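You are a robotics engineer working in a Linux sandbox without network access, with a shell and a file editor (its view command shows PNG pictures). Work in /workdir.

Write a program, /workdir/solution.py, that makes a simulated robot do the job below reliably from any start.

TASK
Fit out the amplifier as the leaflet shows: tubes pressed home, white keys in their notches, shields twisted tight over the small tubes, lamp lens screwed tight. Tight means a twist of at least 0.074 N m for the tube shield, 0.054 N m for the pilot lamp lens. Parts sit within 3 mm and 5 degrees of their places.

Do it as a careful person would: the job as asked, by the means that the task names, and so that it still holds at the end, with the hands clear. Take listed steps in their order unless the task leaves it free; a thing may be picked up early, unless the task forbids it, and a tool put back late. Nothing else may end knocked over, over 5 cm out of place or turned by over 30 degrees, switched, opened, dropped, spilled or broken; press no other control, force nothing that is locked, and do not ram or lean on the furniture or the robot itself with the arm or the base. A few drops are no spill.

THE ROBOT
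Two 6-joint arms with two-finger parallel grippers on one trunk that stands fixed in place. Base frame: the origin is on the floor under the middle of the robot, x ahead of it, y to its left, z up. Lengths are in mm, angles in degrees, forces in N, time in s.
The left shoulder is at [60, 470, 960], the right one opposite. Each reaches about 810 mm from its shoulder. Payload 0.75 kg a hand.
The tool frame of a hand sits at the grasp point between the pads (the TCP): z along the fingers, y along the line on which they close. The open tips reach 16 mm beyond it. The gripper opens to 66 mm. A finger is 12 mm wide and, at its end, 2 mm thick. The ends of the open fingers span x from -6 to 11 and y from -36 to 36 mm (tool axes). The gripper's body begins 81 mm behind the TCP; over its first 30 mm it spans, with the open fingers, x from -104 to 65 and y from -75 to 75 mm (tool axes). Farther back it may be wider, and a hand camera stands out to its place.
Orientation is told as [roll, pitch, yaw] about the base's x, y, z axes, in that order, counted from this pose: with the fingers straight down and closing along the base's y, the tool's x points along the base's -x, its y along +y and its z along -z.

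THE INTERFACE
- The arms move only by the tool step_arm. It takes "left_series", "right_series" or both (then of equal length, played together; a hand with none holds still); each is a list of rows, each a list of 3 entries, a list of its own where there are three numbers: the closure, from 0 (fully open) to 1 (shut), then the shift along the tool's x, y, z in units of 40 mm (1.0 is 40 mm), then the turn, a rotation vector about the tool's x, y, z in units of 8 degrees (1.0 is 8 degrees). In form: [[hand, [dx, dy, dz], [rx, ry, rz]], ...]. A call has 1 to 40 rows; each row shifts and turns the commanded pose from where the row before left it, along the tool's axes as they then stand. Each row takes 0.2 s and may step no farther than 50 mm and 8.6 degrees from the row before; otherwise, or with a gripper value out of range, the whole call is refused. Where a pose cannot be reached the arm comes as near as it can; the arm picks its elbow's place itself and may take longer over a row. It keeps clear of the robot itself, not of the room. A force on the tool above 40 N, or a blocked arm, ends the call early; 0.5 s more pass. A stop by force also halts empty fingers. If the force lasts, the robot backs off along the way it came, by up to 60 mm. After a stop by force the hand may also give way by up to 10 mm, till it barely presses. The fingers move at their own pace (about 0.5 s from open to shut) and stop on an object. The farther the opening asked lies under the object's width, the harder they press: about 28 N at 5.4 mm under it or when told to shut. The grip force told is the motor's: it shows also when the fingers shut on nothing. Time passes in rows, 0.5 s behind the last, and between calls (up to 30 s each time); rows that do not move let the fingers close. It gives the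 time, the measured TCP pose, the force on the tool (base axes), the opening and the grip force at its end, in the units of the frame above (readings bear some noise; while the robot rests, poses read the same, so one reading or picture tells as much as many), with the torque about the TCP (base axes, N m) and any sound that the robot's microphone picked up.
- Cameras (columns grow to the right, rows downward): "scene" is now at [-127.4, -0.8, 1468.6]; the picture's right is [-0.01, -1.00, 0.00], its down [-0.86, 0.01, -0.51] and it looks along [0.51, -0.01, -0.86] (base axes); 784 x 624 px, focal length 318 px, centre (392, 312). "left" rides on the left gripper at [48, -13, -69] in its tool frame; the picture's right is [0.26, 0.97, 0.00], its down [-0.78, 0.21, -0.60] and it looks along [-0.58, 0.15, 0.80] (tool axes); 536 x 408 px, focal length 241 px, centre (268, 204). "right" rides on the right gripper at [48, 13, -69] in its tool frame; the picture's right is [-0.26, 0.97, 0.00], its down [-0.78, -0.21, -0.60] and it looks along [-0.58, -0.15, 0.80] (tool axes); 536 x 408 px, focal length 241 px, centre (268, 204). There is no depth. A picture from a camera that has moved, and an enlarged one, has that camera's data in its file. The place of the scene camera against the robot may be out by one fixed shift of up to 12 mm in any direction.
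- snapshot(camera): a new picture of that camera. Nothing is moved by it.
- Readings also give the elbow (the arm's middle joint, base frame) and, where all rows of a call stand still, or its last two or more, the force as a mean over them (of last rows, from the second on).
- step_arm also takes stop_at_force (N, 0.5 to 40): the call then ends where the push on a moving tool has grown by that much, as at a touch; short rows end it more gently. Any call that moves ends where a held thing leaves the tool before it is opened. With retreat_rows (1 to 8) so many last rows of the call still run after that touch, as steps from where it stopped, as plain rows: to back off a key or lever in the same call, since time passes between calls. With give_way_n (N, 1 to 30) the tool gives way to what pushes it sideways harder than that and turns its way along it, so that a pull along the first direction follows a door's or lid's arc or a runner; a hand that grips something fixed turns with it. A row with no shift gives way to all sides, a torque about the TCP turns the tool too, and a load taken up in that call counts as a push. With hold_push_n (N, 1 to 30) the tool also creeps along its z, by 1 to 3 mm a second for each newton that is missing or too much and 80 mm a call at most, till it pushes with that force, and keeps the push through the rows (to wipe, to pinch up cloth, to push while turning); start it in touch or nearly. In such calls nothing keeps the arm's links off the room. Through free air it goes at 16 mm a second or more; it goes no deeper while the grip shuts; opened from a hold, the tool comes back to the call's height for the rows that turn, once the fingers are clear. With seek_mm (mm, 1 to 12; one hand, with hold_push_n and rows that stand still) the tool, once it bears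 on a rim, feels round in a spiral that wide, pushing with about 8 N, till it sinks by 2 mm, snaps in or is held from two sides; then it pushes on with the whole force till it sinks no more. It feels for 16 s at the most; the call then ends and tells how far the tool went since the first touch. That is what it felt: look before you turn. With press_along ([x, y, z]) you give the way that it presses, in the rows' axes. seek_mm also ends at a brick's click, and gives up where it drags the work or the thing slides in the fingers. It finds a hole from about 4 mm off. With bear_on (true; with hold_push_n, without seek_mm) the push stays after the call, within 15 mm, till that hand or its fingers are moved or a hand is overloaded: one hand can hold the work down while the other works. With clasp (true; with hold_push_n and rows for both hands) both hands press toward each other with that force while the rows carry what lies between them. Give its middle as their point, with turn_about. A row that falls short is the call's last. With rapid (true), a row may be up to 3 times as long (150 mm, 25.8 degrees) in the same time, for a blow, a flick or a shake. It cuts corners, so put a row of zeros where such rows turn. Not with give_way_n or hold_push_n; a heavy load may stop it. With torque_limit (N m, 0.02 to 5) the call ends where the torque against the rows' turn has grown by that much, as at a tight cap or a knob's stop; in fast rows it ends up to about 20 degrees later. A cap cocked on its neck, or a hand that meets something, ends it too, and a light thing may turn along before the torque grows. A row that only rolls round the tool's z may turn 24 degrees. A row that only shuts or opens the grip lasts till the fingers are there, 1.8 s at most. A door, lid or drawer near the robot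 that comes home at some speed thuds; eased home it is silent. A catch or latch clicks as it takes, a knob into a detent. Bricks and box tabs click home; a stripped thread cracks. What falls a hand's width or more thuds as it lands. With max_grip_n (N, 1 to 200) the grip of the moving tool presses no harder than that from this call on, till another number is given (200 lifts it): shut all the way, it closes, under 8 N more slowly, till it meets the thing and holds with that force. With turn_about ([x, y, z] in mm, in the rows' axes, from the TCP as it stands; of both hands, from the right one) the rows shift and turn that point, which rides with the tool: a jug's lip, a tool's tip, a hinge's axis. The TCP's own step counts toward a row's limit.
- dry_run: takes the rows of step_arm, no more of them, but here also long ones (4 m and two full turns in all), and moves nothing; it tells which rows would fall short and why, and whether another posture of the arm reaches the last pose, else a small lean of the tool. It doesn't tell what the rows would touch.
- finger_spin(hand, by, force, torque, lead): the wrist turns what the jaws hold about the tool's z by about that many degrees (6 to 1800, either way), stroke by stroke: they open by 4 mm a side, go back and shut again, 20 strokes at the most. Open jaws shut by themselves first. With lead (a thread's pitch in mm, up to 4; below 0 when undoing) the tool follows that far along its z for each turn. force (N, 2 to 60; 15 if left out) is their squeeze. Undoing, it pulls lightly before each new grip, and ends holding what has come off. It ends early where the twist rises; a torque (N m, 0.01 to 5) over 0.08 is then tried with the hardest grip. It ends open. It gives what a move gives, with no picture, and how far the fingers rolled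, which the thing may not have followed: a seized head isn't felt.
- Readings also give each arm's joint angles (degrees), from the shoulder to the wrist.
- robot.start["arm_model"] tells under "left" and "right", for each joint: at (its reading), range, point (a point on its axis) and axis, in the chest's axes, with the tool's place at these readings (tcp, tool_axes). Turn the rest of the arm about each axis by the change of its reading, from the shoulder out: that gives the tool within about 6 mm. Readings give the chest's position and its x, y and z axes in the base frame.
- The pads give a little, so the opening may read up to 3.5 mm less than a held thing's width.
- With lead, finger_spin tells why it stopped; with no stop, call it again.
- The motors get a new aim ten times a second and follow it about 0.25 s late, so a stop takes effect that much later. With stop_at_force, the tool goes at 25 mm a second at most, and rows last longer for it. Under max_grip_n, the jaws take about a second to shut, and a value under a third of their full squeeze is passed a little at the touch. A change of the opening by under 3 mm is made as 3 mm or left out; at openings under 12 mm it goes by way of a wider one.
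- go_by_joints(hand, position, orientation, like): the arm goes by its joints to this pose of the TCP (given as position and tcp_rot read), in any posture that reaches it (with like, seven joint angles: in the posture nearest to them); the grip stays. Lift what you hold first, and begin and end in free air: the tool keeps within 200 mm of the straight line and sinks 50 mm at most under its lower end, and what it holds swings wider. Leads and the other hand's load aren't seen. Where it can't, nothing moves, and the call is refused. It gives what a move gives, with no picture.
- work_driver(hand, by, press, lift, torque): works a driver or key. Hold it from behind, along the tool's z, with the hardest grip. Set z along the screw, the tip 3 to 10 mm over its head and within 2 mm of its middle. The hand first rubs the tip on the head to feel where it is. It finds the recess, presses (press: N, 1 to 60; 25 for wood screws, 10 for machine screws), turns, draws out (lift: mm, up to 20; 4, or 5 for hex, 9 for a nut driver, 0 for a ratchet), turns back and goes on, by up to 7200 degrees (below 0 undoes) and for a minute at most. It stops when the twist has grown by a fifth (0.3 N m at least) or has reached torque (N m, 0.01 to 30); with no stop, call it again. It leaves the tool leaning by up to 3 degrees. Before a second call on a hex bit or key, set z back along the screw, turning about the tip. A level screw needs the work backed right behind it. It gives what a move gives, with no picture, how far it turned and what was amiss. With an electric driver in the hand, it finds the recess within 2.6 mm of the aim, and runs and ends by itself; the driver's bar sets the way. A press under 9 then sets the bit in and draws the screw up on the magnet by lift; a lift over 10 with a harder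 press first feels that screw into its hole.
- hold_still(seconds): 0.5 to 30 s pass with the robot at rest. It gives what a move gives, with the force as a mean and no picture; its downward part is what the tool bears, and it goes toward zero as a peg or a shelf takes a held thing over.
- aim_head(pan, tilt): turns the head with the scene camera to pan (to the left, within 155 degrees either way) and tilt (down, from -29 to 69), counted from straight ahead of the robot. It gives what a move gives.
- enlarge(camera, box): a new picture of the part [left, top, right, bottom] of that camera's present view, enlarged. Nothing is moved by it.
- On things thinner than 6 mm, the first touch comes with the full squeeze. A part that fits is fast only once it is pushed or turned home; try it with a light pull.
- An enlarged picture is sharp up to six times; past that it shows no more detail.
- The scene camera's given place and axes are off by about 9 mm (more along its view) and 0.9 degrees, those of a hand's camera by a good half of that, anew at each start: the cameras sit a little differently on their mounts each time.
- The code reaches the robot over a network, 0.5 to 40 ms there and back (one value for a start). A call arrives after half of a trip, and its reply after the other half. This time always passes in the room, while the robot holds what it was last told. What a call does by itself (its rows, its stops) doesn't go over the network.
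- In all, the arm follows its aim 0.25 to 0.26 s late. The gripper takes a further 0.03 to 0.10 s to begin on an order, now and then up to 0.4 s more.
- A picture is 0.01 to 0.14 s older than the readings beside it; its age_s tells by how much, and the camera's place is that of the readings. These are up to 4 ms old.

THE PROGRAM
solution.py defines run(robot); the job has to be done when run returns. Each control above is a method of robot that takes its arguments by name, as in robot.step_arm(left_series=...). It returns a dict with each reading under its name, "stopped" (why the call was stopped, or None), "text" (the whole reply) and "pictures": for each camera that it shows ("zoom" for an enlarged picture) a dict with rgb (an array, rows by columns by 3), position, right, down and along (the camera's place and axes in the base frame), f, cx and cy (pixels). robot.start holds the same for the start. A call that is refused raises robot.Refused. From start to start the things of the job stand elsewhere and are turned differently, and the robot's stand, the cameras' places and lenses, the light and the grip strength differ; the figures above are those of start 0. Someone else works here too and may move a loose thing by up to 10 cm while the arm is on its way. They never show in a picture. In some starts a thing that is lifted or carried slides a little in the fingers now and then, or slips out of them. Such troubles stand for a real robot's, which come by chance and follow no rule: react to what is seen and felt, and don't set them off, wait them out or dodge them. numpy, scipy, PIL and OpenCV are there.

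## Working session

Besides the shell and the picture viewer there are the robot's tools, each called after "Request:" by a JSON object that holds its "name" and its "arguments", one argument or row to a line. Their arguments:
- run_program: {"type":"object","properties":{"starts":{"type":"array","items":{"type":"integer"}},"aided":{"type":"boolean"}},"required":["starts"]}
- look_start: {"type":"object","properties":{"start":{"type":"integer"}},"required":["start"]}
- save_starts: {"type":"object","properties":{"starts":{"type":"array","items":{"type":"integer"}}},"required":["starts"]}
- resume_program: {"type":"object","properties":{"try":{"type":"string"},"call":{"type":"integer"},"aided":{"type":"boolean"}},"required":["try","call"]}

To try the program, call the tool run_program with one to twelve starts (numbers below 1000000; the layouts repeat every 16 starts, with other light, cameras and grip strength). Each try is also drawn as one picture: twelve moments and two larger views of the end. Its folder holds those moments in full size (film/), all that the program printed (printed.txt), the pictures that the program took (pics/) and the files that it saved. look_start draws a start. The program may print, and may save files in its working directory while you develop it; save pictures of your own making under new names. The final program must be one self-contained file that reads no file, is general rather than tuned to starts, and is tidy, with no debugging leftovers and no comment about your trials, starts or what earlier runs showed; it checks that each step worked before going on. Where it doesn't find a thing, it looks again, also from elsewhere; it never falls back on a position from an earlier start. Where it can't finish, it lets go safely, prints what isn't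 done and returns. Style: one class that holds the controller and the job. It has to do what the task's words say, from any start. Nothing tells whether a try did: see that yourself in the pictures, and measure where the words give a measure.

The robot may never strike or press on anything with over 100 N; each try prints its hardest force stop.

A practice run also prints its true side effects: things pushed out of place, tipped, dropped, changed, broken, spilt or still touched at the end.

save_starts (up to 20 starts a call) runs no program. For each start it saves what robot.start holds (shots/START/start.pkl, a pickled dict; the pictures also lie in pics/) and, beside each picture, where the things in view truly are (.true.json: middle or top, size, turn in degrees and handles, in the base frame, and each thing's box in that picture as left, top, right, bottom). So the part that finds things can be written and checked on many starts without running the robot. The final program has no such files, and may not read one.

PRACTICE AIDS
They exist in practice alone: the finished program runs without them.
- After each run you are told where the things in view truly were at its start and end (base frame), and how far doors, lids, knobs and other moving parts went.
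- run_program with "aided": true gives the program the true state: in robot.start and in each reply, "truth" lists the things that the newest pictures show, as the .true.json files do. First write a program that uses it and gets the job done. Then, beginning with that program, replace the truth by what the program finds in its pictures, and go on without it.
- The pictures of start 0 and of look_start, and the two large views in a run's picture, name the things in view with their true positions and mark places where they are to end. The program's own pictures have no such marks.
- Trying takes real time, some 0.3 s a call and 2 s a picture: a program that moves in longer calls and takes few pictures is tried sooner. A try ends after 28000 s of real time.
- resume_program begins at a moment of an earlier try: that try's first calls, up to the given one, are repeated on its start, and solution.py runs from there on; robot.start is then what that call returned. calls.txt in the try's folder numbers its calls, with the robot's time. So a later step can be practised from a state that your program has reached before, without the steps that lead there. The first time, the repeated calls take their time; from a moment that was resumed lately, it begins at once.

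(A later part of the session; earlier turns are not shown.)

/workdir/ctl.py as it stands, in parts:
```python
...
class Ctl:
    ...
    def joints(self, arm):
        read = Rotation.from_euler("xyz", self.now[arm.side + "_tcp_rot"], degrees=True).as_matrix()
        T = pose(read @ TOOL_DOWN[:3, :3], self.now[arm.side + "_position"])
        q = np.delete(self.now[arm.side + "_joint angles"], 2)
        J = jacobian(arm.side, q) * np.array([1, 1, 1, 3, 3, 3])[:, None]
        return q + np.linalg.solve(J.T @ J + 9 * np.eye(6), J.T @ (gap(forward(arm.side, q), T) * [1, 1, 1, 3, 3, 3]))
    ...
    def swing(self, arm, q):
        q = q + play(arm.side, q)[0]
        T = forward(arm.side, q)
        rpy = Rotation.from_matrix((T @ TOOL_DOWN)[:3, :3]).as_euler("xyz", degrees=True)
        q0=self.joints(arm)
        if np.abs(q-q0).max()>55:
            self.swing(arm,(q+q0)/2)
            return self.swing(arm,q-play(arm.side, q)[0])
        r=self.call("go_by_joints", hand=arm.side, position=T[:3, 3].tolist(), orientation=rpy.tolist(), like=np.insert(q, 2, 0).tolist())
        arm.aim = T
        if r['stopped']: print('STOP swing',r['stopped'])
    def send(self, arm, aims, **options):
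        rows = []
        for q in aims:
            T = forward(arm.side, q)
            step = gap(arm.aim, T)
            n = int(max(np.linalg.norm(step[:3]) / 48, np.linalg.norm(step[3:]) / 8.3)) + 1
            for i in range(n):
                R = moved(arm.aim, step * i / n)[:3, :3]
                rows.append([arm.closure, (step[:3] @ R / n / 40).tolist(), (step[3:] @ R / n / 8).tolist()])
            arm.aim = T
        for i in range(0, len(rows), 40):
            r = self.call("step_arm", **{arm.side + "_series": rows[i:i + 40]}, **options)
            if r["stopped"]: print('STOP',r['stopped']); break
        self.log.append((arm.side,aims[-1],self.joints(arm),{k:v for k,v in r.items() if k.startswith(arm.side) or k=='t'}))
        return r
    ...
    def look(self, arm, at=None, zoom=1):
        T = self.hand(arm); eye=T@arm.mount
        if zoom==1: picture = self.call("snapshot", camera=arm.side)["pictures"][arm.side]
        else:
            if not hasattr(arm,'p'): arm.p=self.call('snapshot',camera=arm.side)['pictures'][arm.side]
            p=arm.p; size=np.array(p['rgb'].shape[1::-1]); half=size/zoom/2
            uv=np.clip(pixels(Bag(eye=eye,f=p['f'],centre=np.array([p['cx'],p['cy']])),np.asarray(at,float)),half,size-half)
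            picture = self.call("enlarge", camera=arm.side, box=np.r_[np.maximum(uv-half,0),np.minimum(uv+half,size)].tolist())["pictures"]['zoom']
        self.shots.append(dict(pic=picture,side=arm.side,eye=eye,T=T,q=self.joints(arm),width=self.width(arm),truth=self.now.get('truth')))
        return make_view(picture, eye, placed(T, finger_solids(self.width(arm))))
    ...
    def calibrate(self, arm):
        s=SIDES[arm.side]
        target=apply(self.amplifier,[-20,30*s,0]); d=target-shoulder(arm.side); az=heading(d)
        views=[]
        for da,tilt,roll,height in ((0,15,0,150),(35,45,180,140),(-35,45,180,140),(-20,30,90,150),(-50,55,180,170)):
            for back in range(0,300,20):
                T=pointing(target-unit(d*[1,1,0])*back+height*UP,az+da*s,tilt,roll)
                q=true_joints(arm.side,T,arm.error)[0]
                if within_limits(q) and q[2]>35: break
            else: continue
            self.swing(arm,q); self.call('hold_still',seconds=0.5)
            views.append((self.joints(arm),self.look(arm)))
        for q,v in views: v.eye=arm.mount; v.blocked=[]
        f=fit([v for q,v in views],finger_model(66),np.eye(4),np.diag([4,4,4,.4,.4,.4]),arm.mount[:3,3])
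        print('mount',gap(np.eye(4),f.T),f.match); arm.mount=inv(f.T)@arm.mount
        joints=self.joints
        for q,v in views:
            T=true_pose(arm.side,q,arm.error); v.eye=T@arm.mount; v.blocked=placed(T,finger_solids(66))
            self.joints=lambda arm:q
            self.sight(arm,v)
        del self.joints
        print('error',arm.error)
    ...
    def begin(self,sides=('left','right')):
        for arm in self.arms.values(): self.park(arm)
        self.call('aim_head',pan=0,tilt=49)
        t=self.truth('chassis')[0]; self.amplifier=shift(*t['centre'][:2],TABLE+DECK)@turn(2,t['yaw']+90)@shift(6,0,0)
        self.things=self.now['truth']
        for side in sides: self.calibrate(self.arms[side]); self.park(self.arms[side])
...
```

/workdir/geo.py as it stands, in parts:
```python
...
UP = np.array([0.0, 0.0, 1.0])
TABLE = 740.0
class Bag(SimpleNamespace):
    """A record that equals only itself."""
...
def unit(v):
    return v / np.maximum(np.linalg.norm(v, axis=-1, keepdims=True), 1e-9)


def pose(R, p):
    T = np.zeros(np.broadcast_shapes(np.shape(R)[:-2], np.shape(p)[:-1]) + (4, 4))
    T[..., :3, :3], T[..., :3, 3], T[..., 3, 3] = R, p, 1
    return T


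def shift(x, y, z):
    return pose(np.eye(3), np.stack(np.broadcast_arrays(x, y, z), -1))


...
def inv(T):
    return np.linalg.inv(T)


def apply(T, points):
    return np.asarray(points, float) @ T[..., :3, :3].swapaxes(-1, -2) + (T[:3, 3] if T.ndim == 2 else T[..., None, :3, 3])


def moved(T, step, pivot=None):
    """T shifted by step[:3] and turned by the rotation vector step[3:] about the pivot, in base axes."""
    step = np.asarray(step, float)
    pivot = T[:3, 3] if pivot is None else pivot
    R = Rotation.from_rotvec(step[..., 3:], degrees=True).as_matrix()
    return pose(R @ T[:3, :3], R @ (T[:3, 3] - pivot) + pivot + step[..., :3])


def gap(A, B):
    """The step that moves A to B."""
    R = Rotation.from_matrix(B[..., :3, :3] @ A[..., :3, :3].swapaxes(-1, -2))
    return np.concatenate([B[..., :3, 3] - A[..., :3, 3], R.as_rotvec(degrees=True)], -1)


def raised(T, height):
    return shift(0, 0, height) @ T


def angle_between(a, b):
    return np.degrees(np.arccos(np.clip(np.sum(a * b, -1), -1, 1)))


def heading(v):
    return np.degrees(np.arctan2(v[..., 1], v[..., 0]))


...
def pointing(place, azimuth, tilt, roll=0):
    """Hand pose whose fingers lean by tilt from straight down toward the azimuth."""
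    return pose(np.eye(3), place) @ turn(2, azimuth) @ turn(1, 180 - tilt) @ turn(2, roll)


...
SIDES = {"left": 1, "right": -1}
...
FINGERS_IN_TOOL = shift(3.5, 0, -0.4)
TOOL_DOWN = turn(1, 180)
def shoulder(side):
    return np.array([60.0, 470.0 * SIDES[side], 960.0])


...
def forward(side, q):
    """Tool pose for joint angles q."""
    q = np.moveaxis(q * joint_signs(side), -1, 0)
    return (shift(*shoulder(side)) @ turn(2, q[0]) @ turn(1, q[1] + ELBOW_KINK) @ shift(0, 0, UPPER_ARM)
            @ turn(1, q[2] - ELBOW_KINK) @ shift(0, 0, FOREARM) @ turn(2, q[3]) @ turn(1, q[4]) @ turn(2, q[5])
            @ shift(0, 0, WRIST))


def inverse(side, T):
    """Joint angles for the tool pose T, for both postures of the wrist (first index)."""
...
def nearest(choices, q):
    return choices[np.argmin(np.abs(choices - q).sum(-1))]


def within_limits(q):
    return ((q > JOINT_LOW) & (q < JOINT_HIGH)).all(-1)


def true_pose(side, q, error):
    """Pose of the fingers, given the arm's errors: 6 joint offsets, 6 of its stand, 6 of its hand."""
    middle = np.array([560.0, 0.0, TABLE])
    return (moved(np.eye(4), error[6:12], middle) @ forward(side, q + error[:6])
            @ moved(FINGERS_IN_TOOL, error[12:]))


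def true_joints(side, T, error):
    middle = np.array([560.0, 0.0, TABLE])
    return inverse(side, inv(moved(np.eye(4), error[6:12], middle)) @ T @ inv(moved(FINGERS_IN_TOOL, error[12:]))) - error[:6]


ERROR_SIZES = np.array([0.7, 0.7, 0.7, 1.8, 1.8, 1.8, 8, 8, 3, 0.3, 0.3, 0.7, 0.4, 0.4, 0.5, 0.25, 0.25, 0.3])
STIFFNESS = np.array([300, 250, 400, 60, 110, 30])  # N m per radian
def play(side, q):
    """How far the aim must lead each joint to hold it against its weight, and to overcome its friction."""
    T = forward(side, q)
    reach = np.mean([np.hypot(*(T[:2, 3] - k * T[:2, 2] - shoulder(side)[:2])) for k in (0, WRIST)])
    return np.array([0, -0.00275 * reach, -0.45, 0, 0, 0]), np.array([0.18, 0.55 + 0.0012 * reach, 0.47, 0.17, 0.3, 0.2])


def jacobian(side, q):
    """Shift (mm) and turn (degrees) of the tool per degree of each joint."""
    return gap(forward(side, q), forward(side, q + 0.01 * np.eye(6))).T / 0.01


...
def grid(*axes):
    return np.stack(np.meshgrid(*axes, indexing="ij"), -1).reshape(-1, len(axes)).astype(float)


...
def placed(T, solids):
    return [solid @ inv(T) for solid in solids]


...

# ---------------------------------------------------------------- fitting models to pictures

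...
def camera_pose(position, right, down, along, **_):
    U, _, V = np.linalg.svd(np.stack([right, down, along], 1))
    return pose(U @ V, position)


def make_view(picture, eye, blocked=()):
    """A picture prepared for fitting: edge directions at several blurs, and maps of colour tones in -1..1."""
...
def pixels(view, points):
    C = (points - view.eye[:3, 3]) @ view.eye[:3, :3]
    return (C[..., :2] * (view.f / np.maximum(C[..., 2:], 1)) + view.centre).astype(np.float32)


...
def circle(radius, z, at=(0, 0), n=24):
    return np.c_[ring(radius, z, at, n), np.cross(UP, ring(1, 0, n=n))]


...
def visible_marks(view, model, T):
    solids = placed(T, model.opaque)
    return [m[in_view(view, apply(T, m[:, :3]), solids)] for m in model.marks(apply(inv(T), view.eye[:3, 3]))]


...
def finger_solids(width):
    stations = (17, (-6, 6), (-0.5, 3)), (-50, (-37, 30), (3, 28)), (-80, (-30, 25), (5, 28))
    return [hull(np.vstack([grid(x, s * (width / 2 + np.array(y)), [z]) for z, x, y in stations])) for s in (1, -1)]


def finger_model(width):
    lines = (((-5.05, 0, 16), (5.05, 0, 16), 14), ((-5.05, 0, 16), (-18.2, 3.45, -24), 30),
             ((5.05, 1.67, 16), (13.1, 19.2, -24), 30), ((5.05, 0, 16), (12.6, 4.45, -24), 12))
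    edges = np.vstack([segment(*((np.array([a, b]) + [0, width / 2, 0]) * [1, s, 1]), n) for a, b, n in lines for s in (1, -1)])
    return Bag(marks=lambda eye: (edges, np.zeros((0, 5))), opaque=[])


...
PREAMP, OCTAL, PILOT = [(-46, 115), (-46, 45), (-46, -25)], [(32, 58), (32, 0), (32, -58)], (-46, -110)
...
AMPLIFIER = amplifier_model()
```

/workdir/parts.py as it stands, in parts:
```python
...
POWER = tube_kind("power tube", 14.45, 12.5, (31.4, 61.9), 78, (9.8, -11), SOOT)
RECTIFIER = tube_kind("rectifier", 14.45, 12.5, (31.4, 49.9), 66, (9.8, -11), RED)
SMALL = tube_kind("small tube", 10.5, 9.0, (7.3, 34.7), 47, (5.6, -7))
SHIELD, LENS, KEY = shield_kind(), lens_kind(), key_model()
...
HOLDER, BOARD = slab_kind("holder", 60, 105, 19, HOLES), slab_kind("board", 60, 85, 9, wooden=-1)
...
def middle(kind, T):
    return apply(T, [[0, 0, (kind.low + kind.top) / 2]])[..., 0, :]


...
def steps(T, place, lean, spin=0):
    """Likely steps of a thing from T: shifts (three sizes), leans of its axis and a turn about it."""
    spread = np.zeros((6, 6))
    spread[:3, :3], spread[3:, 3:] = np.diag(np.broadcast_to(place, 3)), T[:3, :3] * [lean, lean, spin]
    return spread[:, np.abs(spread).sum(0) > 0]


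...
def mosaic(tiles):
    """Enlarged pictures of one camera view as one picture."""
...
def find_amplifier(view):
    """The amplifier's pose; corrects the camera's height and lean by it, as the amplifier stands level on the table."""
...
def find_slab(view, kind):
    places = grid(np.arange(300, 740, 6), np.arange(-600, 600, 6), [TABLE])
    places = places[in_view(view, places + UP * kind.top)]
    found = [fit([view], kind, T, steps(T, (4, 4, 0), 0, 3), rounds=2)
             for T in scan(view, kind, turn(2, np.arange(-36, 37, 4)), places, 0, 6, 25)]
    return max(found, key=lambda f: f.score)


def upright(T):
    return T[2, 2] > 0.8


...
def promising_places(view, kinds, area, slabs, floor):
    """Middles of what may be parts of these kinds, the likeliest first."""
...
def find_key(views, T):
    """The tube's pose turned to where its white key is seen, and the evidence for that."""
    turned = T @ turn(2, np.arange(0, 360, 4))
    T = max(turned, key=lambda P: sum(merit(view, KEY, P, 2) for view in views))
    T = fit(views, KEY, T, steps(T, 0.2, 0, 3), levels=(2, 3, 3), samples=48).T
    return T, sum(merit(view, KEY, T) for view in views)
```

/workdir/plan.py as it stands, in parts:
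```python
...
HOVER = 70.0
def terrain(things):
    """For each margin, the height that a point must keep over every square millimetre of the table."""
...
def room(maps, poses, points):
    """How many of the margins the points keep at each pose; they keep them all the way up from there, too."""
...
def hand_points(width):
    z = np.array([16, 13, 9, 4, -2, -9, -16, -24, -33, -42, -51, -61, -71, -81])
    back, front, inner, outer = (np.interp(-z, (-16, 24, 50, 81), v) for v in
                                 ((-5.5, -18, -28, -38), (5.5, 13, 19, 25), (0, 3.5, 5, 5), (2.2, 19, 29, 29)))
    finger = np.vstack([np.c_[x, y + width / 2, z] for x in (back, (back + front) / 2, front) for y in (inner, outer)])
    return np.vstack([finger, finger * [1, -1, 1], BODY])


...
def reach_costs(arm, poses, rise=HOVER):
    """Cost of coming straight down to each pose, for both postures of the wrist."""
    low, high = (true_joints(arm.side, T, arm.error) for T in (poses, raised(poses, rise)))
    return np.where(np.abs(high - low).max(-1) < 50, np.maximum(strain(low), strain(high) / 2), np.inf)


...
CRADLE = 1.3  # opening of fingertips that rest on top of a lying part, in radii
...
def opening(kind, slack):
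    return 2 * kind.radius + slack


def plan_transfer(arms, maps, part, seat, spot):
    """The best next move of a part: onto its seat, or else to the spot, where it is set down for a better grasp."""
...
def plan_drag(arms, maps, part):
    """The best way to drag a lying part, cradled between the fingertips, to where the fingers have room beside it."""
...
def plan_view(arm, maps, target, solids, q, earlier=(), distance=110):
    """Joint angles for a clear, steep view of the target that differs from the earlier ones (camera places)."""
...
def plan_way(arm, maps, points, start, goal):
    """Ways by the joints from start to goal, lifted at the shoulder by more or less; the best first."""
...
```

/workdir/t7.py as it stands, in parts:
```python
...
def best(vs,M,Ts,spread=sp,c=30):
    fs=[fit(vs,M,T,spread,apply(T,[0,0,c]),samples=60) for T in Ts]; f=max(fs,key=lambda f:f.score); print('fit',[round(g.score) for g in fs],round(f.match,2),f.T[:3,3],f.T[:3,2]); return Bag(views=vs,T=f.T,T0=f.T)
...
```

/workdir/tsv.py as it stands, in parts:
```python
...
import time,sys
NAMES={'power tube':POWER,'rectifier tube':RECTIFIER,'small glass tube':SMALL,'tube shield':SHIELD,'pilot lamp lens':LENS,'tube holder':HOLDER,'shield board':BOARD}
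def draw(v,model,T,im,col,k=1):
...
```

```bash
cd /workdir && cat > job.py <<'E'
from plan import *

# ---------------------------------------------------------------- the job

STEPS = ([(POWER, "left power tube", (*OCTAL[0], 11.8)), (POWER, "right power tube", (*OCTAL[1], 11.8)),
          (RECTIFIER, "rectifier tube", (*OCTAL[2], 11.8))]
         + [(SMALL, f"small tube {i + 1}", (*at, 9.2)) for i, at in enumerate(PREAMP)]
         + [(SHIELD, f"tube shield {i + 1}", (*at, 2.1)) for i, at in enumerate(PREAMP)]
         + [(LENS, "pilot lamp lens", (*PILOT, 3.75))])
STILL = [0, 0, 0]


class Trouble(Exception):
    """A step did not work as planned."""


class Job:
    """Fits the tubes, the shields and the lamp lens to the amplifier."""

    def __init__(self, robot):
        self.robot, self.now, self.sounds = robot, dict(robot.start), []
        self.arms = [self.new_arm(side) for side in SIDES]
        self.amplifier, self.scene_eye = None, None
        self.slabs, self.loose, self.fitted, self.hints, self.done = [], [], [], [], []

    @staticmethod
    def new_arm(side):
        s = SIDES[side]
        camera = camera_pose([48, -13 * s, -69], [0.26 * s, 0.97, 0], [-0.78, 0.21 * s, -0.6], [-0.58, 0.15 * s, 0.8])
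        return Bag(side=side, mount=inv(FINGERS_IN_TOOL) @ camera, optics=None, error=np.zeros(18), doubt=np.diag(ERROR_SIZES),
                   drift=np.eye(4), sights=[], aim=None, closure=0.0, parked=False, part=None, grasp=None)

    # ------------------------------------------------------------ readings

    def call(self, name, **arguments):
        reply = getattr(self.robot, name)(**arguments)
        self.now.update(reply)
        self.sounds.append(str(reply.get("heard")))
        return reply

    def heard(self, sound, since):
        return any(sound in heard for heard in self.sounds[since:])

    def tool(self, arm):
        read = Rotation.from_euler("xyz", self.now[arm.side + "_tcp_rot"], degrees=True).as_matrix()
        return pose(read @ TOOL_DOWN[:3, :3], self.now[arm.side + "_position"])

    def joints(self, arm):
        """The joint angles, made finer by the reading of the tool's pose."""
        q, weight = np.delete(self.now[arm.side + "_joint angles"], 2), np.repeat([1, 3], 3)
        J = jacobian(arm.side, q) * weight[:, None]
        return q + np.linalg.solve(J.T @ J + 9 * np.eye(6), J.T @ (gap(forward(arm.side, q), self.tool(arm)) * weight))

    def hand(self, arm):
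        return arm.drift @ true_pose(arm.side, self.joints(arm), arm.error)

    def width(self, arm):
        return self.now[arm.side + "_width"]

    def things(self, but=None):
        return [t for t in [self.amplifier, *self.slabs, *self.loose, *self.fitted] if t is not None and t is not but]

    def solids(self, but=None):
        return [solid for t in self.things(but) for solid in placed(t.T, t.kind.solids)]

    # ------------------------------------------------------------ motion

    def swing(self, arm, goal):
        """Goes straight by the joints, in pieces that the robot accepts."""
        start = self.joints(arm)
        for q in np.linspace(start, goal, int(np.abs(goal - start).max() / 55) + 2)[1:]:
            q = q + play(arm.side, q)[0]
            T = forward(arm.side, q)
            angles = Rotation.from_matrix((T @ TOOL_DOWN)[:3, :3]).as_euler("xyz", degrees=True)
            reply = self.call("go_by_joints", hand=arm.side, position=T[:3, 3].tolist(), orientation=angles.tolist(),
                              like=np.insert(q, 2, 0).tolist())
            arm.aim, arm.drift, arm.parked = T, np.eye(4), False
            if reply["stopped"]:
                arm.aim = self.tool(arm)
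                raise Trouble("the arm was stopped on its way")
            self.check_hold(arm)

    def travel(self, arm, goal):
        """Takes the arm to the joint angles, clear of all that is known, after parking the other arm."""
        for other in self.arms:
            if other is not arm and other.aim is not None:
                self.park(other)
        points = hand_points(self.width(arm))
        if arm.part:
            points = np.vstack([points, apply(inv(arm.grasp), np.vstack(arm.part.kind.pieces))])
        maps = terrain(self.things(arm.part))
        for attempt in range(3):
            ways = plan_way(arm, maps, points, self.joints(arm), goal)
            try:
                for corner in ways[attempt]:
                    self.swing(arm, corner)
                self.call("hold_still", seconds=0.5)
                return
            except (IndexError, self.robot.Refused):
                continue
        raise Trouble("no free way for the arm")

    def park(self, arm):
        if not arm.parked:
            arm.parked = True
            self.travel(arm, inverse(arm.side, pointing([300, 720 * SIDES[arm.side], 1020], 0, 0))[0])
            arm.parked = True

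    def send(self, arm, aims, **options):
        """Steps the commanded pose through the joint angles; tells whether the robot stopped the move."""
        rows = []
        for T in forward(arm.side, np.array(aims)):
            step = gap(arm.aim, T)
            n = int(max(np.linalg.norm(step[:3]) / 48, np.linalg.norm(step[3:]) / 8.3)) + 1
            for i in range(n):
                R = moved(arm.aim, step * i / n)[:3, :3]
                rows.append([arm.closure, (step[:3] @ R / n / 40).tolist(), (step[3:] @ R / n / 8).tolist()])
            arm.aim = T
        for first in range(0, len(rows), 40):
            stopped = self.call("step_arm", **{arm.side + "_series": rows[first:first + 40]}, **options)["stopped"]
            if stopped:
                arm.aim = self.tool(arm)
                break
        self.check_hold(arm)
        return stopped

    def follow(self, arm, poses, push=0, **options):
        """Leads the hand through the poses, allowing for weight and friction; with push (N) it ends pressing down."""
        q, aims = self.joints(arm), []
        for T in poses:
            target = nearest(true_joints(arm.side, inv(arm.drift) @ T, arm.error), q)
            sag, friction = play(arm.side, target)
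            rest = target + sag - np.degrees(np.degrees(jacobian(arm.side, target)[2]) / 1000 * push / STIFFNESS)
            aims.append(rest + friction * np.clip((target - q) / 0.02, -1, 1))
            q = target
        return self.send(arm, aims + [aims[-1]] + [rest] * (not push), **options)

    def glide(self, arm, goal, pace=20, **options):
        start = self.hand(arm)
        step = gap(start, goal)
        n = int(max(np.linalg.norm(step[:3]), 4 * np.linalg.norm(step[3:])) / pace) + 1
        return self.follow(arm, moved(start, np.outer(np.arange(1, n + 1) / n, step)), **options)

    def settle(self, arm, goal, within=0.8, point=None):
        """Glides to the pose until the readings put the point (in the hand's frame) that near, seen from above."""
        point = np.zeros(3) if point is None else point
        for _ in range(6):
            miss = apply(self.hand(arm), point) - apply(goal, point)
            if np.linalg.norm(miss * [1, 1, 0.5]) < within:
                break
            self.glide(arm, goal)

    def rise(self, arm, height=HOVER):
        self.glide(arm, raised(self.hand(arm), height), 15)

    def hover(self, arm, T):
        """Brings the hand to rest over the pose, in the posture that comes down best."""
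        posture = np.argmin(reach_costs(arm, T))
        heights = [h for h in (HOVER, 100, 135, 170) if h == HOVER or np.isfinite(reach_costs(arm, T, h)[posture])]
        points = hand_points(self.width(arm))
        if arm.part:
            points = np.vstack([points, apply(inv(arm.grasp), np.vstack(arm.part.kind.pieces))])
        kept = room(terrain(self.things(arm.part)), raised(T, np.array(heights) - 5), points)
        self.travel(arm, true_joints(arm.side, raised(T, heights[np.argmax(kept)]), arm.error)[posture])

    def set_fingers(self, arm, width, force=200):
        arm.closure = float(np.clip(1 - width / 66, 0, 1))
        self.call("step_arm", **{arm.side + "_series": [[arm.closure, STILL, STILL]] * 2}, max_grip_n=force)

    def release(self, arm, slack):
        """Opens the fingers and leaves the part where the hand has it."""
        part, arm.part = arm.part, None
        part.T = self.hand(arm) @ inv(arm.grasp)
        self.set_fingers(arm, opening(part.kind, slack))

    def check_hold(self, arm):
        if arm.part and self.width(arm) < opening(arm.part.kind, -6):
            part, arm.part = arm.part, None
            part.T = self.hand(arm) @ inv(arm.grasp)
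            self.forget(part)
            raise Trouble(f"the {part.kind.name} slipped out of the fingers")

    # ------------------------------------------------------------ looking

    def picture(self, arm, at=None, zoom=1):
        """A picture from the hand's camera, enlarged round a point if one is given."""
        if at is None:
            picture = self.call("snapshot", camera=arm.side)["pictures"][arm.side]
            arm.optics = picture["f"], np.array([picture["cx"], picture["cy"]]), np.array(np.shape(picture["rgb"])[1::-1])
            return picture
        f, centre, size = arm.optics
        half = size / zoom / 2
        uv = np.clip(pixels(Bag(eye=self.hand(arm) @ arm.mount, f=f, centre=centre), at), half, size - half)
        box = np.r_[np.maximum(uv - half, 0), np.minimum(uv + half, size)]
        return self.call("enlarge", camera=arm.side, box=box.tolist())["pictures"]["zoom"]

    def look(self, arm, at=None, zoom=1, but=None):
        """A view in which the fingers and all known things but one are marked as hiding what is behind them."""
        T = self.hand(arm)
        return make_view(self.picture(arm, at, zoom), T @ arm.mount, placed(T, finger_solids(self.width(arm))) + self.solids(but))

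    def learn(self, arm, view, q):
        """Fits the amplifier in a view taken at the joint angles, and from that the arm's errors."""
        T = true_pose(arm.side, q, arm.error)
        J = np.array([gap(T, true_pose(arm.side, q, arm.error + 0.01 * e)) for e in arm.doubt.T]).T / 0.01
        spread = np.linalg.cholesky(J @ J.T + np.diag([1, 1, 1, 0.3, 0.3, 0.3]) ** 2)
        view.eye = T @ arm.mount
        found = fit([view], AMPLIFIER, self.amplifier.T, spread, T[:3, 3])
        if found.match < 0.4 or found.count < 120:
            return None
        seen = self.amplifier.T @ inv(found.T) @ T
        arm.sights.append((q, seen))
        Q, S = map(np.array, zip(*arm.sights))
        solved = least_squares(lambda e: np.r_[(gap(true_pose(arm.side, Q, e), S) / np.repeat([0.4, 0.15], 3)).ravel(),
                                               e / ERROR_SIZES], arm.error)
        arm.error, arm.doubt = solved.x, np.linalg.cholesky(np.linalg.inv(solved.jac.T @ solved.jac))
        return seen

    def calibrate(self, arm):
        """Learns where the camera sits on the hand, and how the arm departs from its readings, from views of the amplifier."""
        target = apply(self.amplifier.T, [-20, 30 * SIDES[arm.side], 0])
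        outward = unit((target - shoulder(arm.side)) * [1, 1, 0])
        shots = []
        self.set_fingers(arm, 66)
        for swivel, tilt, roll, height in ((0, 15, 0, 150), (-20, 30, 90, 150), (35, 45, 180, 140), (-35, 45, 180, 140), (-50, 55, 180, 170)):
            places = target + height * UP - np.outer(np.arange(0, 300, 20), outward)
            q = true_joints(arm.side, pointing(places, heading(outward) + swivel * SIDES[arm.side], tilt, roll), arm.error)[0]
            self.travel(arm, q[within_limits(q) & (q[:, 2] > 35)][0])
            shots.append((make_view(self.picture(arm), arm.mount), self.joints(arm)))
        fingers = fit([view for view, _ in shots], finger_model(66), np.eye(4), np.diag([4, 4, 4, 0.4, 0.4, 0.4]), arm.mount[:3, 3])
        arm.mount = inv(fingers.T) @ arm.mount
        for view, q in shots + shots:
            if not any(q is known for known, _ in arm.sights):
                view.blocked = placed(true_pose(arm.side, q, arm.error), finger_solids(66))
                self.learn(arm, view, q)
        if len(arm.sights) < 4:
            raise Trouble(f"the {arm.side} hand's camera does not see the amplifier well")

    def survey(self):
        """An enlarged view of the table from the head, with both arms out of the way."""
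        for arm in self.arms:
            self.park(arm)
        self.call("aim_head", pan=0, tilt=49)
        whole = self.call("snapshot", camera="scene")["pictures"]["scene"]
        size, u, v = np.array(np.shape(whole["rgb"])[1::-1]) // 5, int(whole["cx"]), int(whole["cy"])
        corners = [(u + i * size[0], v - size[1] // 2 + 3) for i in (-2, -1, 0, 1)]
        picture = mosaic([self.call("enlarge", camera="scene", box=np.r_[c, c + size].tolist())["pictures"]["zoom"] for c in corners])
        view = make_view(picture, camera_pose(**picture))
        T = find_amplifier(view)
        if T is None:
            raise Trouble("the amplifier is not in sight")
        if self.amplifier is None:
            self.amplifier = Bag(kind=AMPLIFIER, T=T)
        view.eye = self.amplifier.T @ inv(T) @ view.eye
        view.blocked = placed(self.amplifier.T, AMPLIFIER.solids)
        if not self.slabs:
            self.slabs = [Bag(kind=kind, T=find_slab(view, kind).T) for kind in (HOLDER, BOARD)]
        view.blocked = self.solids()
        return view

    def close_view(self, arm, target, earlier, but=None):
        q = plan_view(arm, terrain(self.things()), target, self.solids(but), self.joints(arm), [v.eye[:3, 3] for v in earlier])
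        if q is None:
            raise Trouble("a place is out of the cameras' reach")
        self.travel(arm, q)
        return self.look(arm, target, 1.8, but)

    def inspect(self, place, kinds):
        """Looks closely at a place from two sides; adds the part that is there, if it is one of the kinds."""
        arm = min(self.arms, key=lambda arm: np.linalg.norm(place - shoulder(arm.side)))
        self.set_fingers(arm, 66)
        views = []
        for _ in range(2):
            views.append(self.close_view(arm, place, views))
        part = identify(views, kinds, place, self.slabs, TABLE)
        if part is None or part.match < 0.3:
            return None
        part.key_seen, part.failures = False, 0
        if part.kind.keyed and upright(part.T):
            T, evidence = find_key(views, part.T)
            part.T, part.key_seen = T, evidence > 10
        self.loose.append(part)
        return part

    def missing(self, kinds):
        have = [part.kind for part in self.loose + self.fitted]
        wanted = [kind for kind, _, _ in STEPS if kind in kinds]
        return [kind for kind in kinds for _ in range(wanted.count(kind) - have.count(kind))]

    def forget(self, part):
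        self.loose.remove(part)
        self.hints.append(middle(part.kind, part.T))

    def places_to_look(self, kinds):
        """Where missing parts may be: where they last were, then what the head sees, then what the hands see."""
        while self.hints:
            yield self.hints.pop()
        area = grid(np.arange(240, self.amplifier.T[0, 3] + 110, 3), np.arange(-660, 660, 3))
        yield from promising_places(self.survey(), self.missing(kinds), area, self.slabs, TABLE)

    def search(self, kinds):
        """Finds all loose parts of the kinds."""
        for place in self.places_to_look(kinds) if self.missing(kinds) else ():
            if all(np.linalg.norm(place - middle(part.kind, part.T)) > 18 for part in self.loose):
                self.inspect(place, self.missing(kinds))
            if not self.missing(kinds):
                break

    # ------------------------------------------------------------ handling

    def follow_part(self, arm, part, spread):
        """Checks from the hand that the part is still there, and corrects its place."""
        centre = middle(part.kind, part.T)
        view = self.look(arm, centre, 1.5, part)
        found = fit([view], part.kind, part.T, steps(part.T, (spread, spread, 0.5), 1), centre, (0, 1, 2, 3))
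        if found.count > 60:
            if found.match < 0.25:
                self.forget(part)
                raise Trouble(f"the {part.kind.name} is no longer where it was")
            part.T = found.T

    def take(self, part, move):
        arm = move.arm
        self.set_fingers(arm, opening(part.kind, move.slack))
        self.hover(arm, part.T @ move.grasp)
        self.follow_part(arm, part, 3)
        self.glide(arm, raised(part.T @ move.grasp, 24))
        self.follow_part(arm, part, 1.5)
        T = part.T @ move.grasp
        self.settle(arm, raised(T, 22), 1.0)
        self.glide(arm, T, 5, stop_at_force=22)
        if gap(T, self.hand(arm))[2] > 1.5:
            self.glide(arm, T, 5, stop_at_force=22)
        if gap(T, self.hand(arm))[2] > 3:
            part.failures += 1
            raise Trouble(f"the fingers did not get down beside the {part.kind.name}")
        self.set_fingers(arm, 0)
        grasp = inv(part.T) @ self.hand(arm)
        across = apply(inv(grasp), [0, 0, move.grasp[2, 3]])[1]
        arm.part, arm.grasp = part, grasp @ shift(0, across, 0)
        self.rise(arm)

    def see_hold(self, arm, view):
        """Measures how the part sits in the fingers."""
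        H, part = self.hand(arm), arm.part
        T = H @ inv(arm.grasp)
        for size in (1, 4):
            spread = np.zeros((6, 5))
            spread[:3, :3], spread[3:, 3], spread[3:, 4] = H[:3, :3] * [1.5 * size, 0.4, 1.5 * size], H[:3, 1] * size, np.cross(H[:3, 1], T[:3, 2])
            found = fit([view], part.kind, T, spread, H[:3, 3])
            if found.match > 0.4:
                break
        T = found.T
        if part.key_seen:
            key = fit([view], KEY, T, steps(T, 0.2, 0, 3), levels=(1, 2, 3, 3), samples=48)
            T = key.T if key.match > 0.3 and key.count > 15 else T
        arm.grasp = inv(T) @ H

    def align(self, arm, goal):
        """Measures the part in the hand, and the hand over the amplifier, in one picture."""
        part = arm.part
        view = self.look(arm, goal[:3, 3], 1.2, part)
        self.see_hold(arm, view)
        H, q = self.hand(arm), self.joints(arm)
        view.blocked = (placed(H, finger_solids(self.width(arm))) + placed(H @ inv(arm.grasp), part.kind.solids)
                        + [solid for other in self.fitted for solid in placed(other.T, other.kind.solids)])
        seen = self.learn(arm, view, q)
        if seen is not None:
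            arm.drift = seen @ inv(true_pose(arm.side, q, arm.error))

    def set_down(self, arm, goal):
        part = arm.part
        self.hover(arm, goal @ arm.grasp)
        self.see_hold(arm, self.look(arm, but=part))
        T = goal @ arm.grasp
        self.glide(arm, raised(T, 8))
        self.glide(arm, raised(T, -1.5), 3)
        self.release(arm, 14)
        self.rise(arm)
        self.forget(part)

    def drag(self, part, move):
        arm = move.arm
        self.set_fingers(arm, CRADLE * part.kind.radius)
        cradle = inv(part.T) @ move.start
        self.hover(arm, move.start)
        self.follow_part(arm, part, 3)
        self.glide(arm, raised(part.T @ cradle, 14))
        self.follow_part(arm, part, 1.5)
        T = part.T @ cradle
        self.settle(arm, raised(T, 8), 1.0)
        self.follow(arm, raised(T, np.array([5, 2, 0, -1])), push=4)
        T = self.hand(arm)
        self.follow(arm, shift(*np.linspace(0 * move.way, move.way, int(np.linalg.norm(move.way) / 4) + 2)[1:].T) @ T, push=6)
        self.rise(arm)
        part.T = shift(*move.way) @ part.T
        self.forget(part)

    def insert(self, arm, goal):
        part = arm.part
        lead = {SHIELD: 57, LENS: 10}.get(part.kind, -part.kind.low)
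        self.hover(arm, goal @ arm.grasp)
        self.align(arm, goal)
        self.glide(arm, raised(goal @ arm.grasp, lead + 6))
        self.align(arm, goal)
        self.settle(arm, raised(goal @ arm.grasp, lead + 3), 0.7, inv(arm.grasp)[:3, 3])
        since = len(self.sounds)
        self.glide(arm, goal @ arm.grasp, 3)
        for push in (8, 16, 24, 32):
            self.follow(arm, [raised(self.hand(arm), -1)], push=push)
            if self.heard("snap", since):
                break
        self.glide(arm, self.hand(arm))
        self.release(arm, 9)
        self.rise(arm)
        self.loose.remove(part)
        part.T = goal
        self.fitted.append(part)

    def advance(self, kind, seat):
        """Makes the best next move toward filling the seat; tells whether it is filled."""
        self.search([POWER, RECTIFIER, SMALL] if kind.low else [SHIELD, LENS])
        spot = min(self.amplifier.T[0, 3] - 190, 370), 0
        options = []
        for part in self.loose:
            if part.kind is kind:
                maps = terrain(self.things(part))
                options.append((plan_transfer(self.arms, maps, part, seat, spot), part, maps))
        if not options:
            raise Trouble(f"no {kind.name} is in sight")
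        move, part, maps = min(options, key=lambda option: option[0].cost)
        if not upright(part.T) and move.first > 12:
            drag = plan_drag(self.arms, maps, part)
            if drag.cost < move.first + 12:
                self.drag(part, drag)
                return False
        if not np.isfinite(move.cost):
            raise Trouble(f"no way to grasp the {kind.name}")
        self.take(part, move)
        if move.final:
            self.insert(move.arm, move.goal)
        else:
            self.set_down(move.arm, move.goal)
        return move.final

    def prepare(self):
        self.survey()
        for arm in self.arms:
            self.calibrate(arm)

    def run(self):
        self.prepare()
        for kind, name, place in STEPS:
            while not self.advance(kind, self.amplifier.T @ shift(*place)):
                pass
            self.done.append(name)


def run(robot):
    Job(robot).run()
E
cat > hooks.py <<'E'
"""Development harness: logging, pictures with overlays, state for resumes."""
import sys; sys.path.insert(0,'/workdir')
import pickle, time, os, io
import job, geo, parts, plan
from job import *
np.set_printoptions(precision=1,suppress=True,linewidth=220)
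KINDS={k.name:k for k in (POWER,RECTIFIER,SMALL,SHIELD,LENS,HOLDER,BOARD,AMPLIFIER)}
class P(pickle.Pickler):
    def persistent_id(s,o): return o.name if isinstance(o,Bag) and KINDS.get(getattr(o,'name',None)) is o else None
class U(pickle.Unpickler):
    def persistent_load(s,n): return KINDS[n]
def dump(o,f):
    with open(f,'wb') as h: P(h).dump(o)
def load(f): return U(open(f,'rb')).load()
def overlay(v,model,T,im=None,col=(0,255,0)):
    if im is None: im=(255*(np.asarray(v.rgb)[...,::-1]/255.)**.75).astype(np.uint8).copy()
    for u in pixels(v,apply(T,visible_marks(v,model,T)[0][:,:3])): cv2.circle(im,(int(round(u[0])),int(round(u[1]))),1,col,-1)
    return im
def raw(v): return dict(rgb=np.asarray(v.rgb),f=v.f,cx=v.centre[0]+.5,cy=v.centre[1]+.5,eye=v.eye,blocked=v.blocked)
def cooked(d): return make_view(d,d['eye'],d['blocked'])
class Dev(Job):
    n=0; k=0; verbose=1
    def say(s,*a): print(f'[{s.n}]',*a,flush=True)
    def call(s,name,**kw):
        try: r=super().call(name,**kw)
        except s.robot.Refused as e: s.say('REFUSED',name,str(e)[:200]); raise
        finally: s.n+=1
        if r.get('stopped'): s.say('  stop:',name,str(r['stopped'])[:110])
        if r.get('heard'): s.say('  heard:',r['heard'])
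        return r
    def keep(s,tag=''):
        dump({k:v for k,v in vars(s).items() if k not in('robot','now')},f'state_{s.n}.pkl'); s.say('STATE',tag)
    def restore(s,f): vars(s).update(load(f))
    def shot(s,tag,im): s.k+=1; cv2.imwrite(f'o{s.n:04d}_{tag}.jpg',im)
    def force(s,arm): return f"F{np.array(s.now[arm.side+'_wrist_force'])} M{s.now[arm.side+'_wrist_torque']} w{s.width(arm)} g{s.now[arm.side+'_gripper_force']}"
    def advance(s,kind,seat):
        s.keep('advance '+kind.name+f' t={s.now["t"]:.0f} cpu={time.process_time():.0f}'); return super().advance(kind,seat)
    def learn(s,arm,view,q):
        T=true_pose(arm.side,q,arm.error); n=len(FITS); seen=super().learn(arm,view,q); f=FITS[n]
        if s.verbose>1 or seen is None or arm.part: s.say('  learn',arm.side,f'm{f.match:.2f} n{f.count:.0f}',None if seen is None else gap(T,seen))
        if arm.part: s.shot('align',overlay(view,AMPLIFIER,f.T,s.held,(255,255,0)))
        return seen
    def see_hold(s,arm,view):
        G=arm.grasp; H=s.hand(arm); n=len(FITS); super().see_hold(arm,view)
        s.say('  hold',' '.join(f'm{f.match:.2f}/{f.count:.0f}' for f in FITS[n:]),gap(np.eye(4),G@inv(arm.grasp)))
        s.held=overlay(view,arm.part.kind,H@inv(arm.grasp)); dump((raw(view),arm.part.kind,H,G),f'hold_{s.n}.pkl')
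        if arm.part.key_seen: overlay(view,KEY,H@inv(arm.grasp),s.held,(0,0,255))
        s.shot('hold',s.held)
    def follow_part(s,arm,part,spread):
        T=part.T; n=len(FITS)
        try: super().follow_part(arm,part,spread)
        finally:
            f=FITS[n]; s.say('  follow',f'm{f.match:.2f}/{f.count:.0f}',middle(part.kind,f.T)-middle(part.kind,T)); s.shot('follow',overlay(f.views[0],part.kind,f.T))
    def inspect(s,place,kinds):
        part=super().inspect(place,kinds); views,found=LAST
        dump(([raw(v) for v in views],kinds,place,s.slabs),f'inspect_{s.n}.pkl')
        s.say('inspect',place.round(),*((found.kind.name,f'm{found.match:.2f} {found.merit:.0f}',middle(found.kind,found.T),f'tilt{angle_between(found.T[:3,2],UP):.0f}') if found else ()),'' if part else 'REJECT',*(['key',round(heading(-part.T[:3,0])),part.key_seen] if part and part.kind.keyed and upright(part.T) else []))
        ims=[overlay(v,found.kind,found.T) if found else np.asarray(v.rgb)[...,::-1] for v in views]
        if part and part.key_seen: [overlay(v,KEY,part.T,im,(0,0,255)) for v,im in zip(views,ims)]
        s.shot('inspect',np.hstack([cv2.resize(im,(536,408)) for im in ims])); return part
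    def take(s,part,m):
        s.say('take',part.kind.name,m.arm.side,f'cost {m.first:.0f}/{m.cost:.0f} beta{angle_between(m.grasp[:3,2],-UP):.0f} cam{"^" if m.grasp[2,0]>0 else "v"} slack{m.slack} ->', 'seat' if m.final else 'stand' if upright(m.goal) else 'lie')
        super().take(part,m); s.say('  took',s.force(m.arm),gap(m.grasp,m.arm.grasp))
    def drag(s,part,m):
        s.say('drag',part.kind.name,m.arm.side,f'cost {m.cost:.0f}',m.way,'from',middle(part.kind,part.T)); super().drag(part,m)
    def insert(s,arm,goal):
        s.goal=goal; s.keep('insert'); super().insert(arm,goal); s.goal=None
    goal=None
    def follow(s,arm,poses,push=0,**kw):
        r=super().follow(arm,poses,push,**kw)
        if s.goal is not None and arm.part and gap(s.goal,s.hand(arm)@inv(arm.grasp))[2]<20: s.say(f'   p{push}',gap(s.goal,s.hand(arm)@inv(arm.grasp)),s.force(arm))
        return r
FITS=[]; LAST=[None,None]
_fit=geo.fit
def fit(views,*a,**k):
    f=_fit(views,*a,**k); f.views=views; FITS.append(f)
    for g in FITS[-12:-6]: g.views=None
    return f
job.fit=fit
_identify=parts.identify
def identify(views,*a):
    r=_identify(views,*a); LAST[:]=views,r; return r
job.identify=identify
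E
cat > solution.py <<'E'
import sys; sys.path.insert(0,'/workdir')
from hooks import *
def run(robot):
    j=Dev(robot); j.verbose=2; j.run()
E
python -c "import hooks" && sed -i 's/^ERROR_SIZES = np.array(\[0.7, 0.7, 0.7, 1.8, 1.8, 1.8, 8, 8, 3,/ERROR_SIZES = np.array([0.7, 0.7, 0.7, 1.8, 1.8, 1.8, 12, 12, 3,/' geo.py
```

```text
(no output)
```

Request:
{"name": "run_program", "arguments": {
  "starts": [25]
}}

```text
start 25: the program crashed; ended at 323 s after 268 calls; force stops 0; side effects: none; picture: runs/023_start25/film.png
truly, at the start (base frame, mm): amplifier chassis middle [520.0, -15.0, 801.0], turned -90.0 degrees; power tube middle [524.0, 380.0, 793.0], turned -48.0 degrees; power tube middle [527.0, 313.0, 793.0], turned -143.0 degrees; rectifier tube middle [530.0, 241.0, 787.0], turned -63.0 degrees; small glass tube middle [390.0, 288.0, 750.0], turned -23.0 degrees; small glass tube middle [468.0, 309.0, 779.0], turned -88.0 degrees; small glass tube middle [418.0, 412.0, 750.0], turned 79.0 degrees; tube shield middle [591.0, -253.0, 753.0], turned -15.0 degrees; tube shield middle [478.0, -283.0, 763.0], turned 79.0 degrees; tube shield middle [443.0, -355.0, 762.0], turned -57.0 degrees; pilot lamp lens middle [487.0, -374.0, 758.0], turned 33.0 degrees; tube holder middle [500.0, 310.0, 749.0], turned -88.0 degrees; shield board middle [505.0, -305.0, 744.0], turned -90.0 degrees
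truly, at the end (base frame, mm): amplifier chassis middle [520.0, -15.0, 801.0], turned -90.0 degrees; power tube middle [324.0, 8.0, 784.0], turned -89.0 degrees; power tube middle [556.0, 43.0, 841.0], turned -89.0 degrees; rectifier tube middle [529.0, 241.0, 787.0], turned -63.0 degrees; small glass tube middle [390.0, 288.0, 750.0], turned -23.0 degrees; small glass tube middle [468.0, 309.0, 779.0], turned -88.0 degrees; small glass tube middle [418.0, 412.0, 750.0], turned 79.0 degrees; tube shield middle [591.0, -253.0, 753.0], turned -15.0 degrees; tube shield middle [478.0, -283.0, 763.0], turned 79.0 degrees; tube shield middle [443.0, -355.0, 762.0], turned -57.0 degrees; pilot lamp lens middle [487.0, -374.0, 758.0], turned 33.0 degrees; tube holder middle [500.0, 310.0, 749.0], turned -88.0 degrees; shield board middle [505.0, -305.0, 744.0], turned -90.0 degrees; amplifier leaflet middle [771.0, -5.0, 873.0], turned -84.0 degrees
 M[-0.07, -0.05, -0.01] w27.4 g32.8
[165]    p0 [ 1.6 -2.8 -1.4 -0.3 -0.  -0.2] F[-12.7  10.1  -6.1] M[-0.02, -0.33, 0.12] w27.4 g33.2
[167] STATE advance power tube t=199 cpu=45
[167] take power tube left cost 0/12 beta0 camv slack14 -> stand
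[178]   follow m0.53/196 [-2.1  1.3 -0.6]
[180]   follow m0.47/213 [ 0.1  0.1 -0.3]
[184]   took F[ 3.6 -0.5 -0.5] M[0.02, 0.19, 0.05] w27.4 g33.0 [-0.7 -0.1  0.   0.1  0.1 -0.1]
[193]   hold m0.35/208 m0.38/210 [-0.8 -0.  -0.2 -0.3  2.2  0. ]
[197] STATE advance power tube t=236 cpu=46
[212] inspect [321.  -1. 784.] power tube m0.50 164 [322.2  -3.3 784.2] tilt0  key 35 True
[212] take power tube left cost 0/12 beta0 camv slack14 -> stand
[221]   follow m0.38/198 [-2.  -1.7  0.1]
[223]   follow m0.45/196 [ 0.5  2.  -0.3]
[230]   took F[ 3.5 -7.2 -0.7] M[0.17, 0.09, 0.01] w27.4 g33.3 [-0.2 -0.  -0.8 -0.2 -0.  -0.1]
[235]   hold m0.34/201 m0.33/206 m0.10/75 [ 3.1  1.2 -2.7  1.5  1.  -0. ]
[239] STATE advance power tube t=291 cpu=51
[249] inspect [319.   1. 781.] power tube m0.49 162 [310.3  -0.2 784.2] tilt0  key -180 True
[249] take power tube right cost 0/0 beta40 cam^ slack14 -> seat
[258]   follow m0.59/168 [ 1.5  0.3 -0.2]
[260]   follow m0.51/137 [-0.1 -0.9 -0. ]
Traceback (most recent call last):
  File "solution.py", line 4, in run
    j=Dev(robot); j.verbose=2; j.run()
                               ~~~~~^^
  File "/workdir/job.py", line 454, in run
    while not self.advance(kind, self.amplifier.T @ shift(*place)):
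              ~~~~~~~~~~~~^^^^^^^^^^^^^^^^^^^^^^^^^^^^^^^^^^^^^^^^
  File "/workdir/hooks.py", line 37, in advance
    s.keep('advance '+kind.name+f' t={s.now["t"]:.0f} cpu={time.process_time():.0f}'); return super().advance(kind,seat)
                                                                                              ~~~~~~~~~~~~~~~^^^^^^^^^^^
  File "/workdir/job.py", line 439, in advance
    self.take(part, move)
    ~~~~~~~~~^^^^^^^^^^^^
  File "/workdir/hooks.py", line 63, in take
    super().take(part,m); s.say('  took',s.force(m.arm),gap(m.grasp,m.arm.grasp))
    ~~~~~~~~~~~~^^^^^^^^
  File "/workdir/job.py", line 336, in take
    raise Trouble(f"the fingers did not get down beside the {part.kind.name}")
job.Trouble: the fingers did not get down beside the power tube
```

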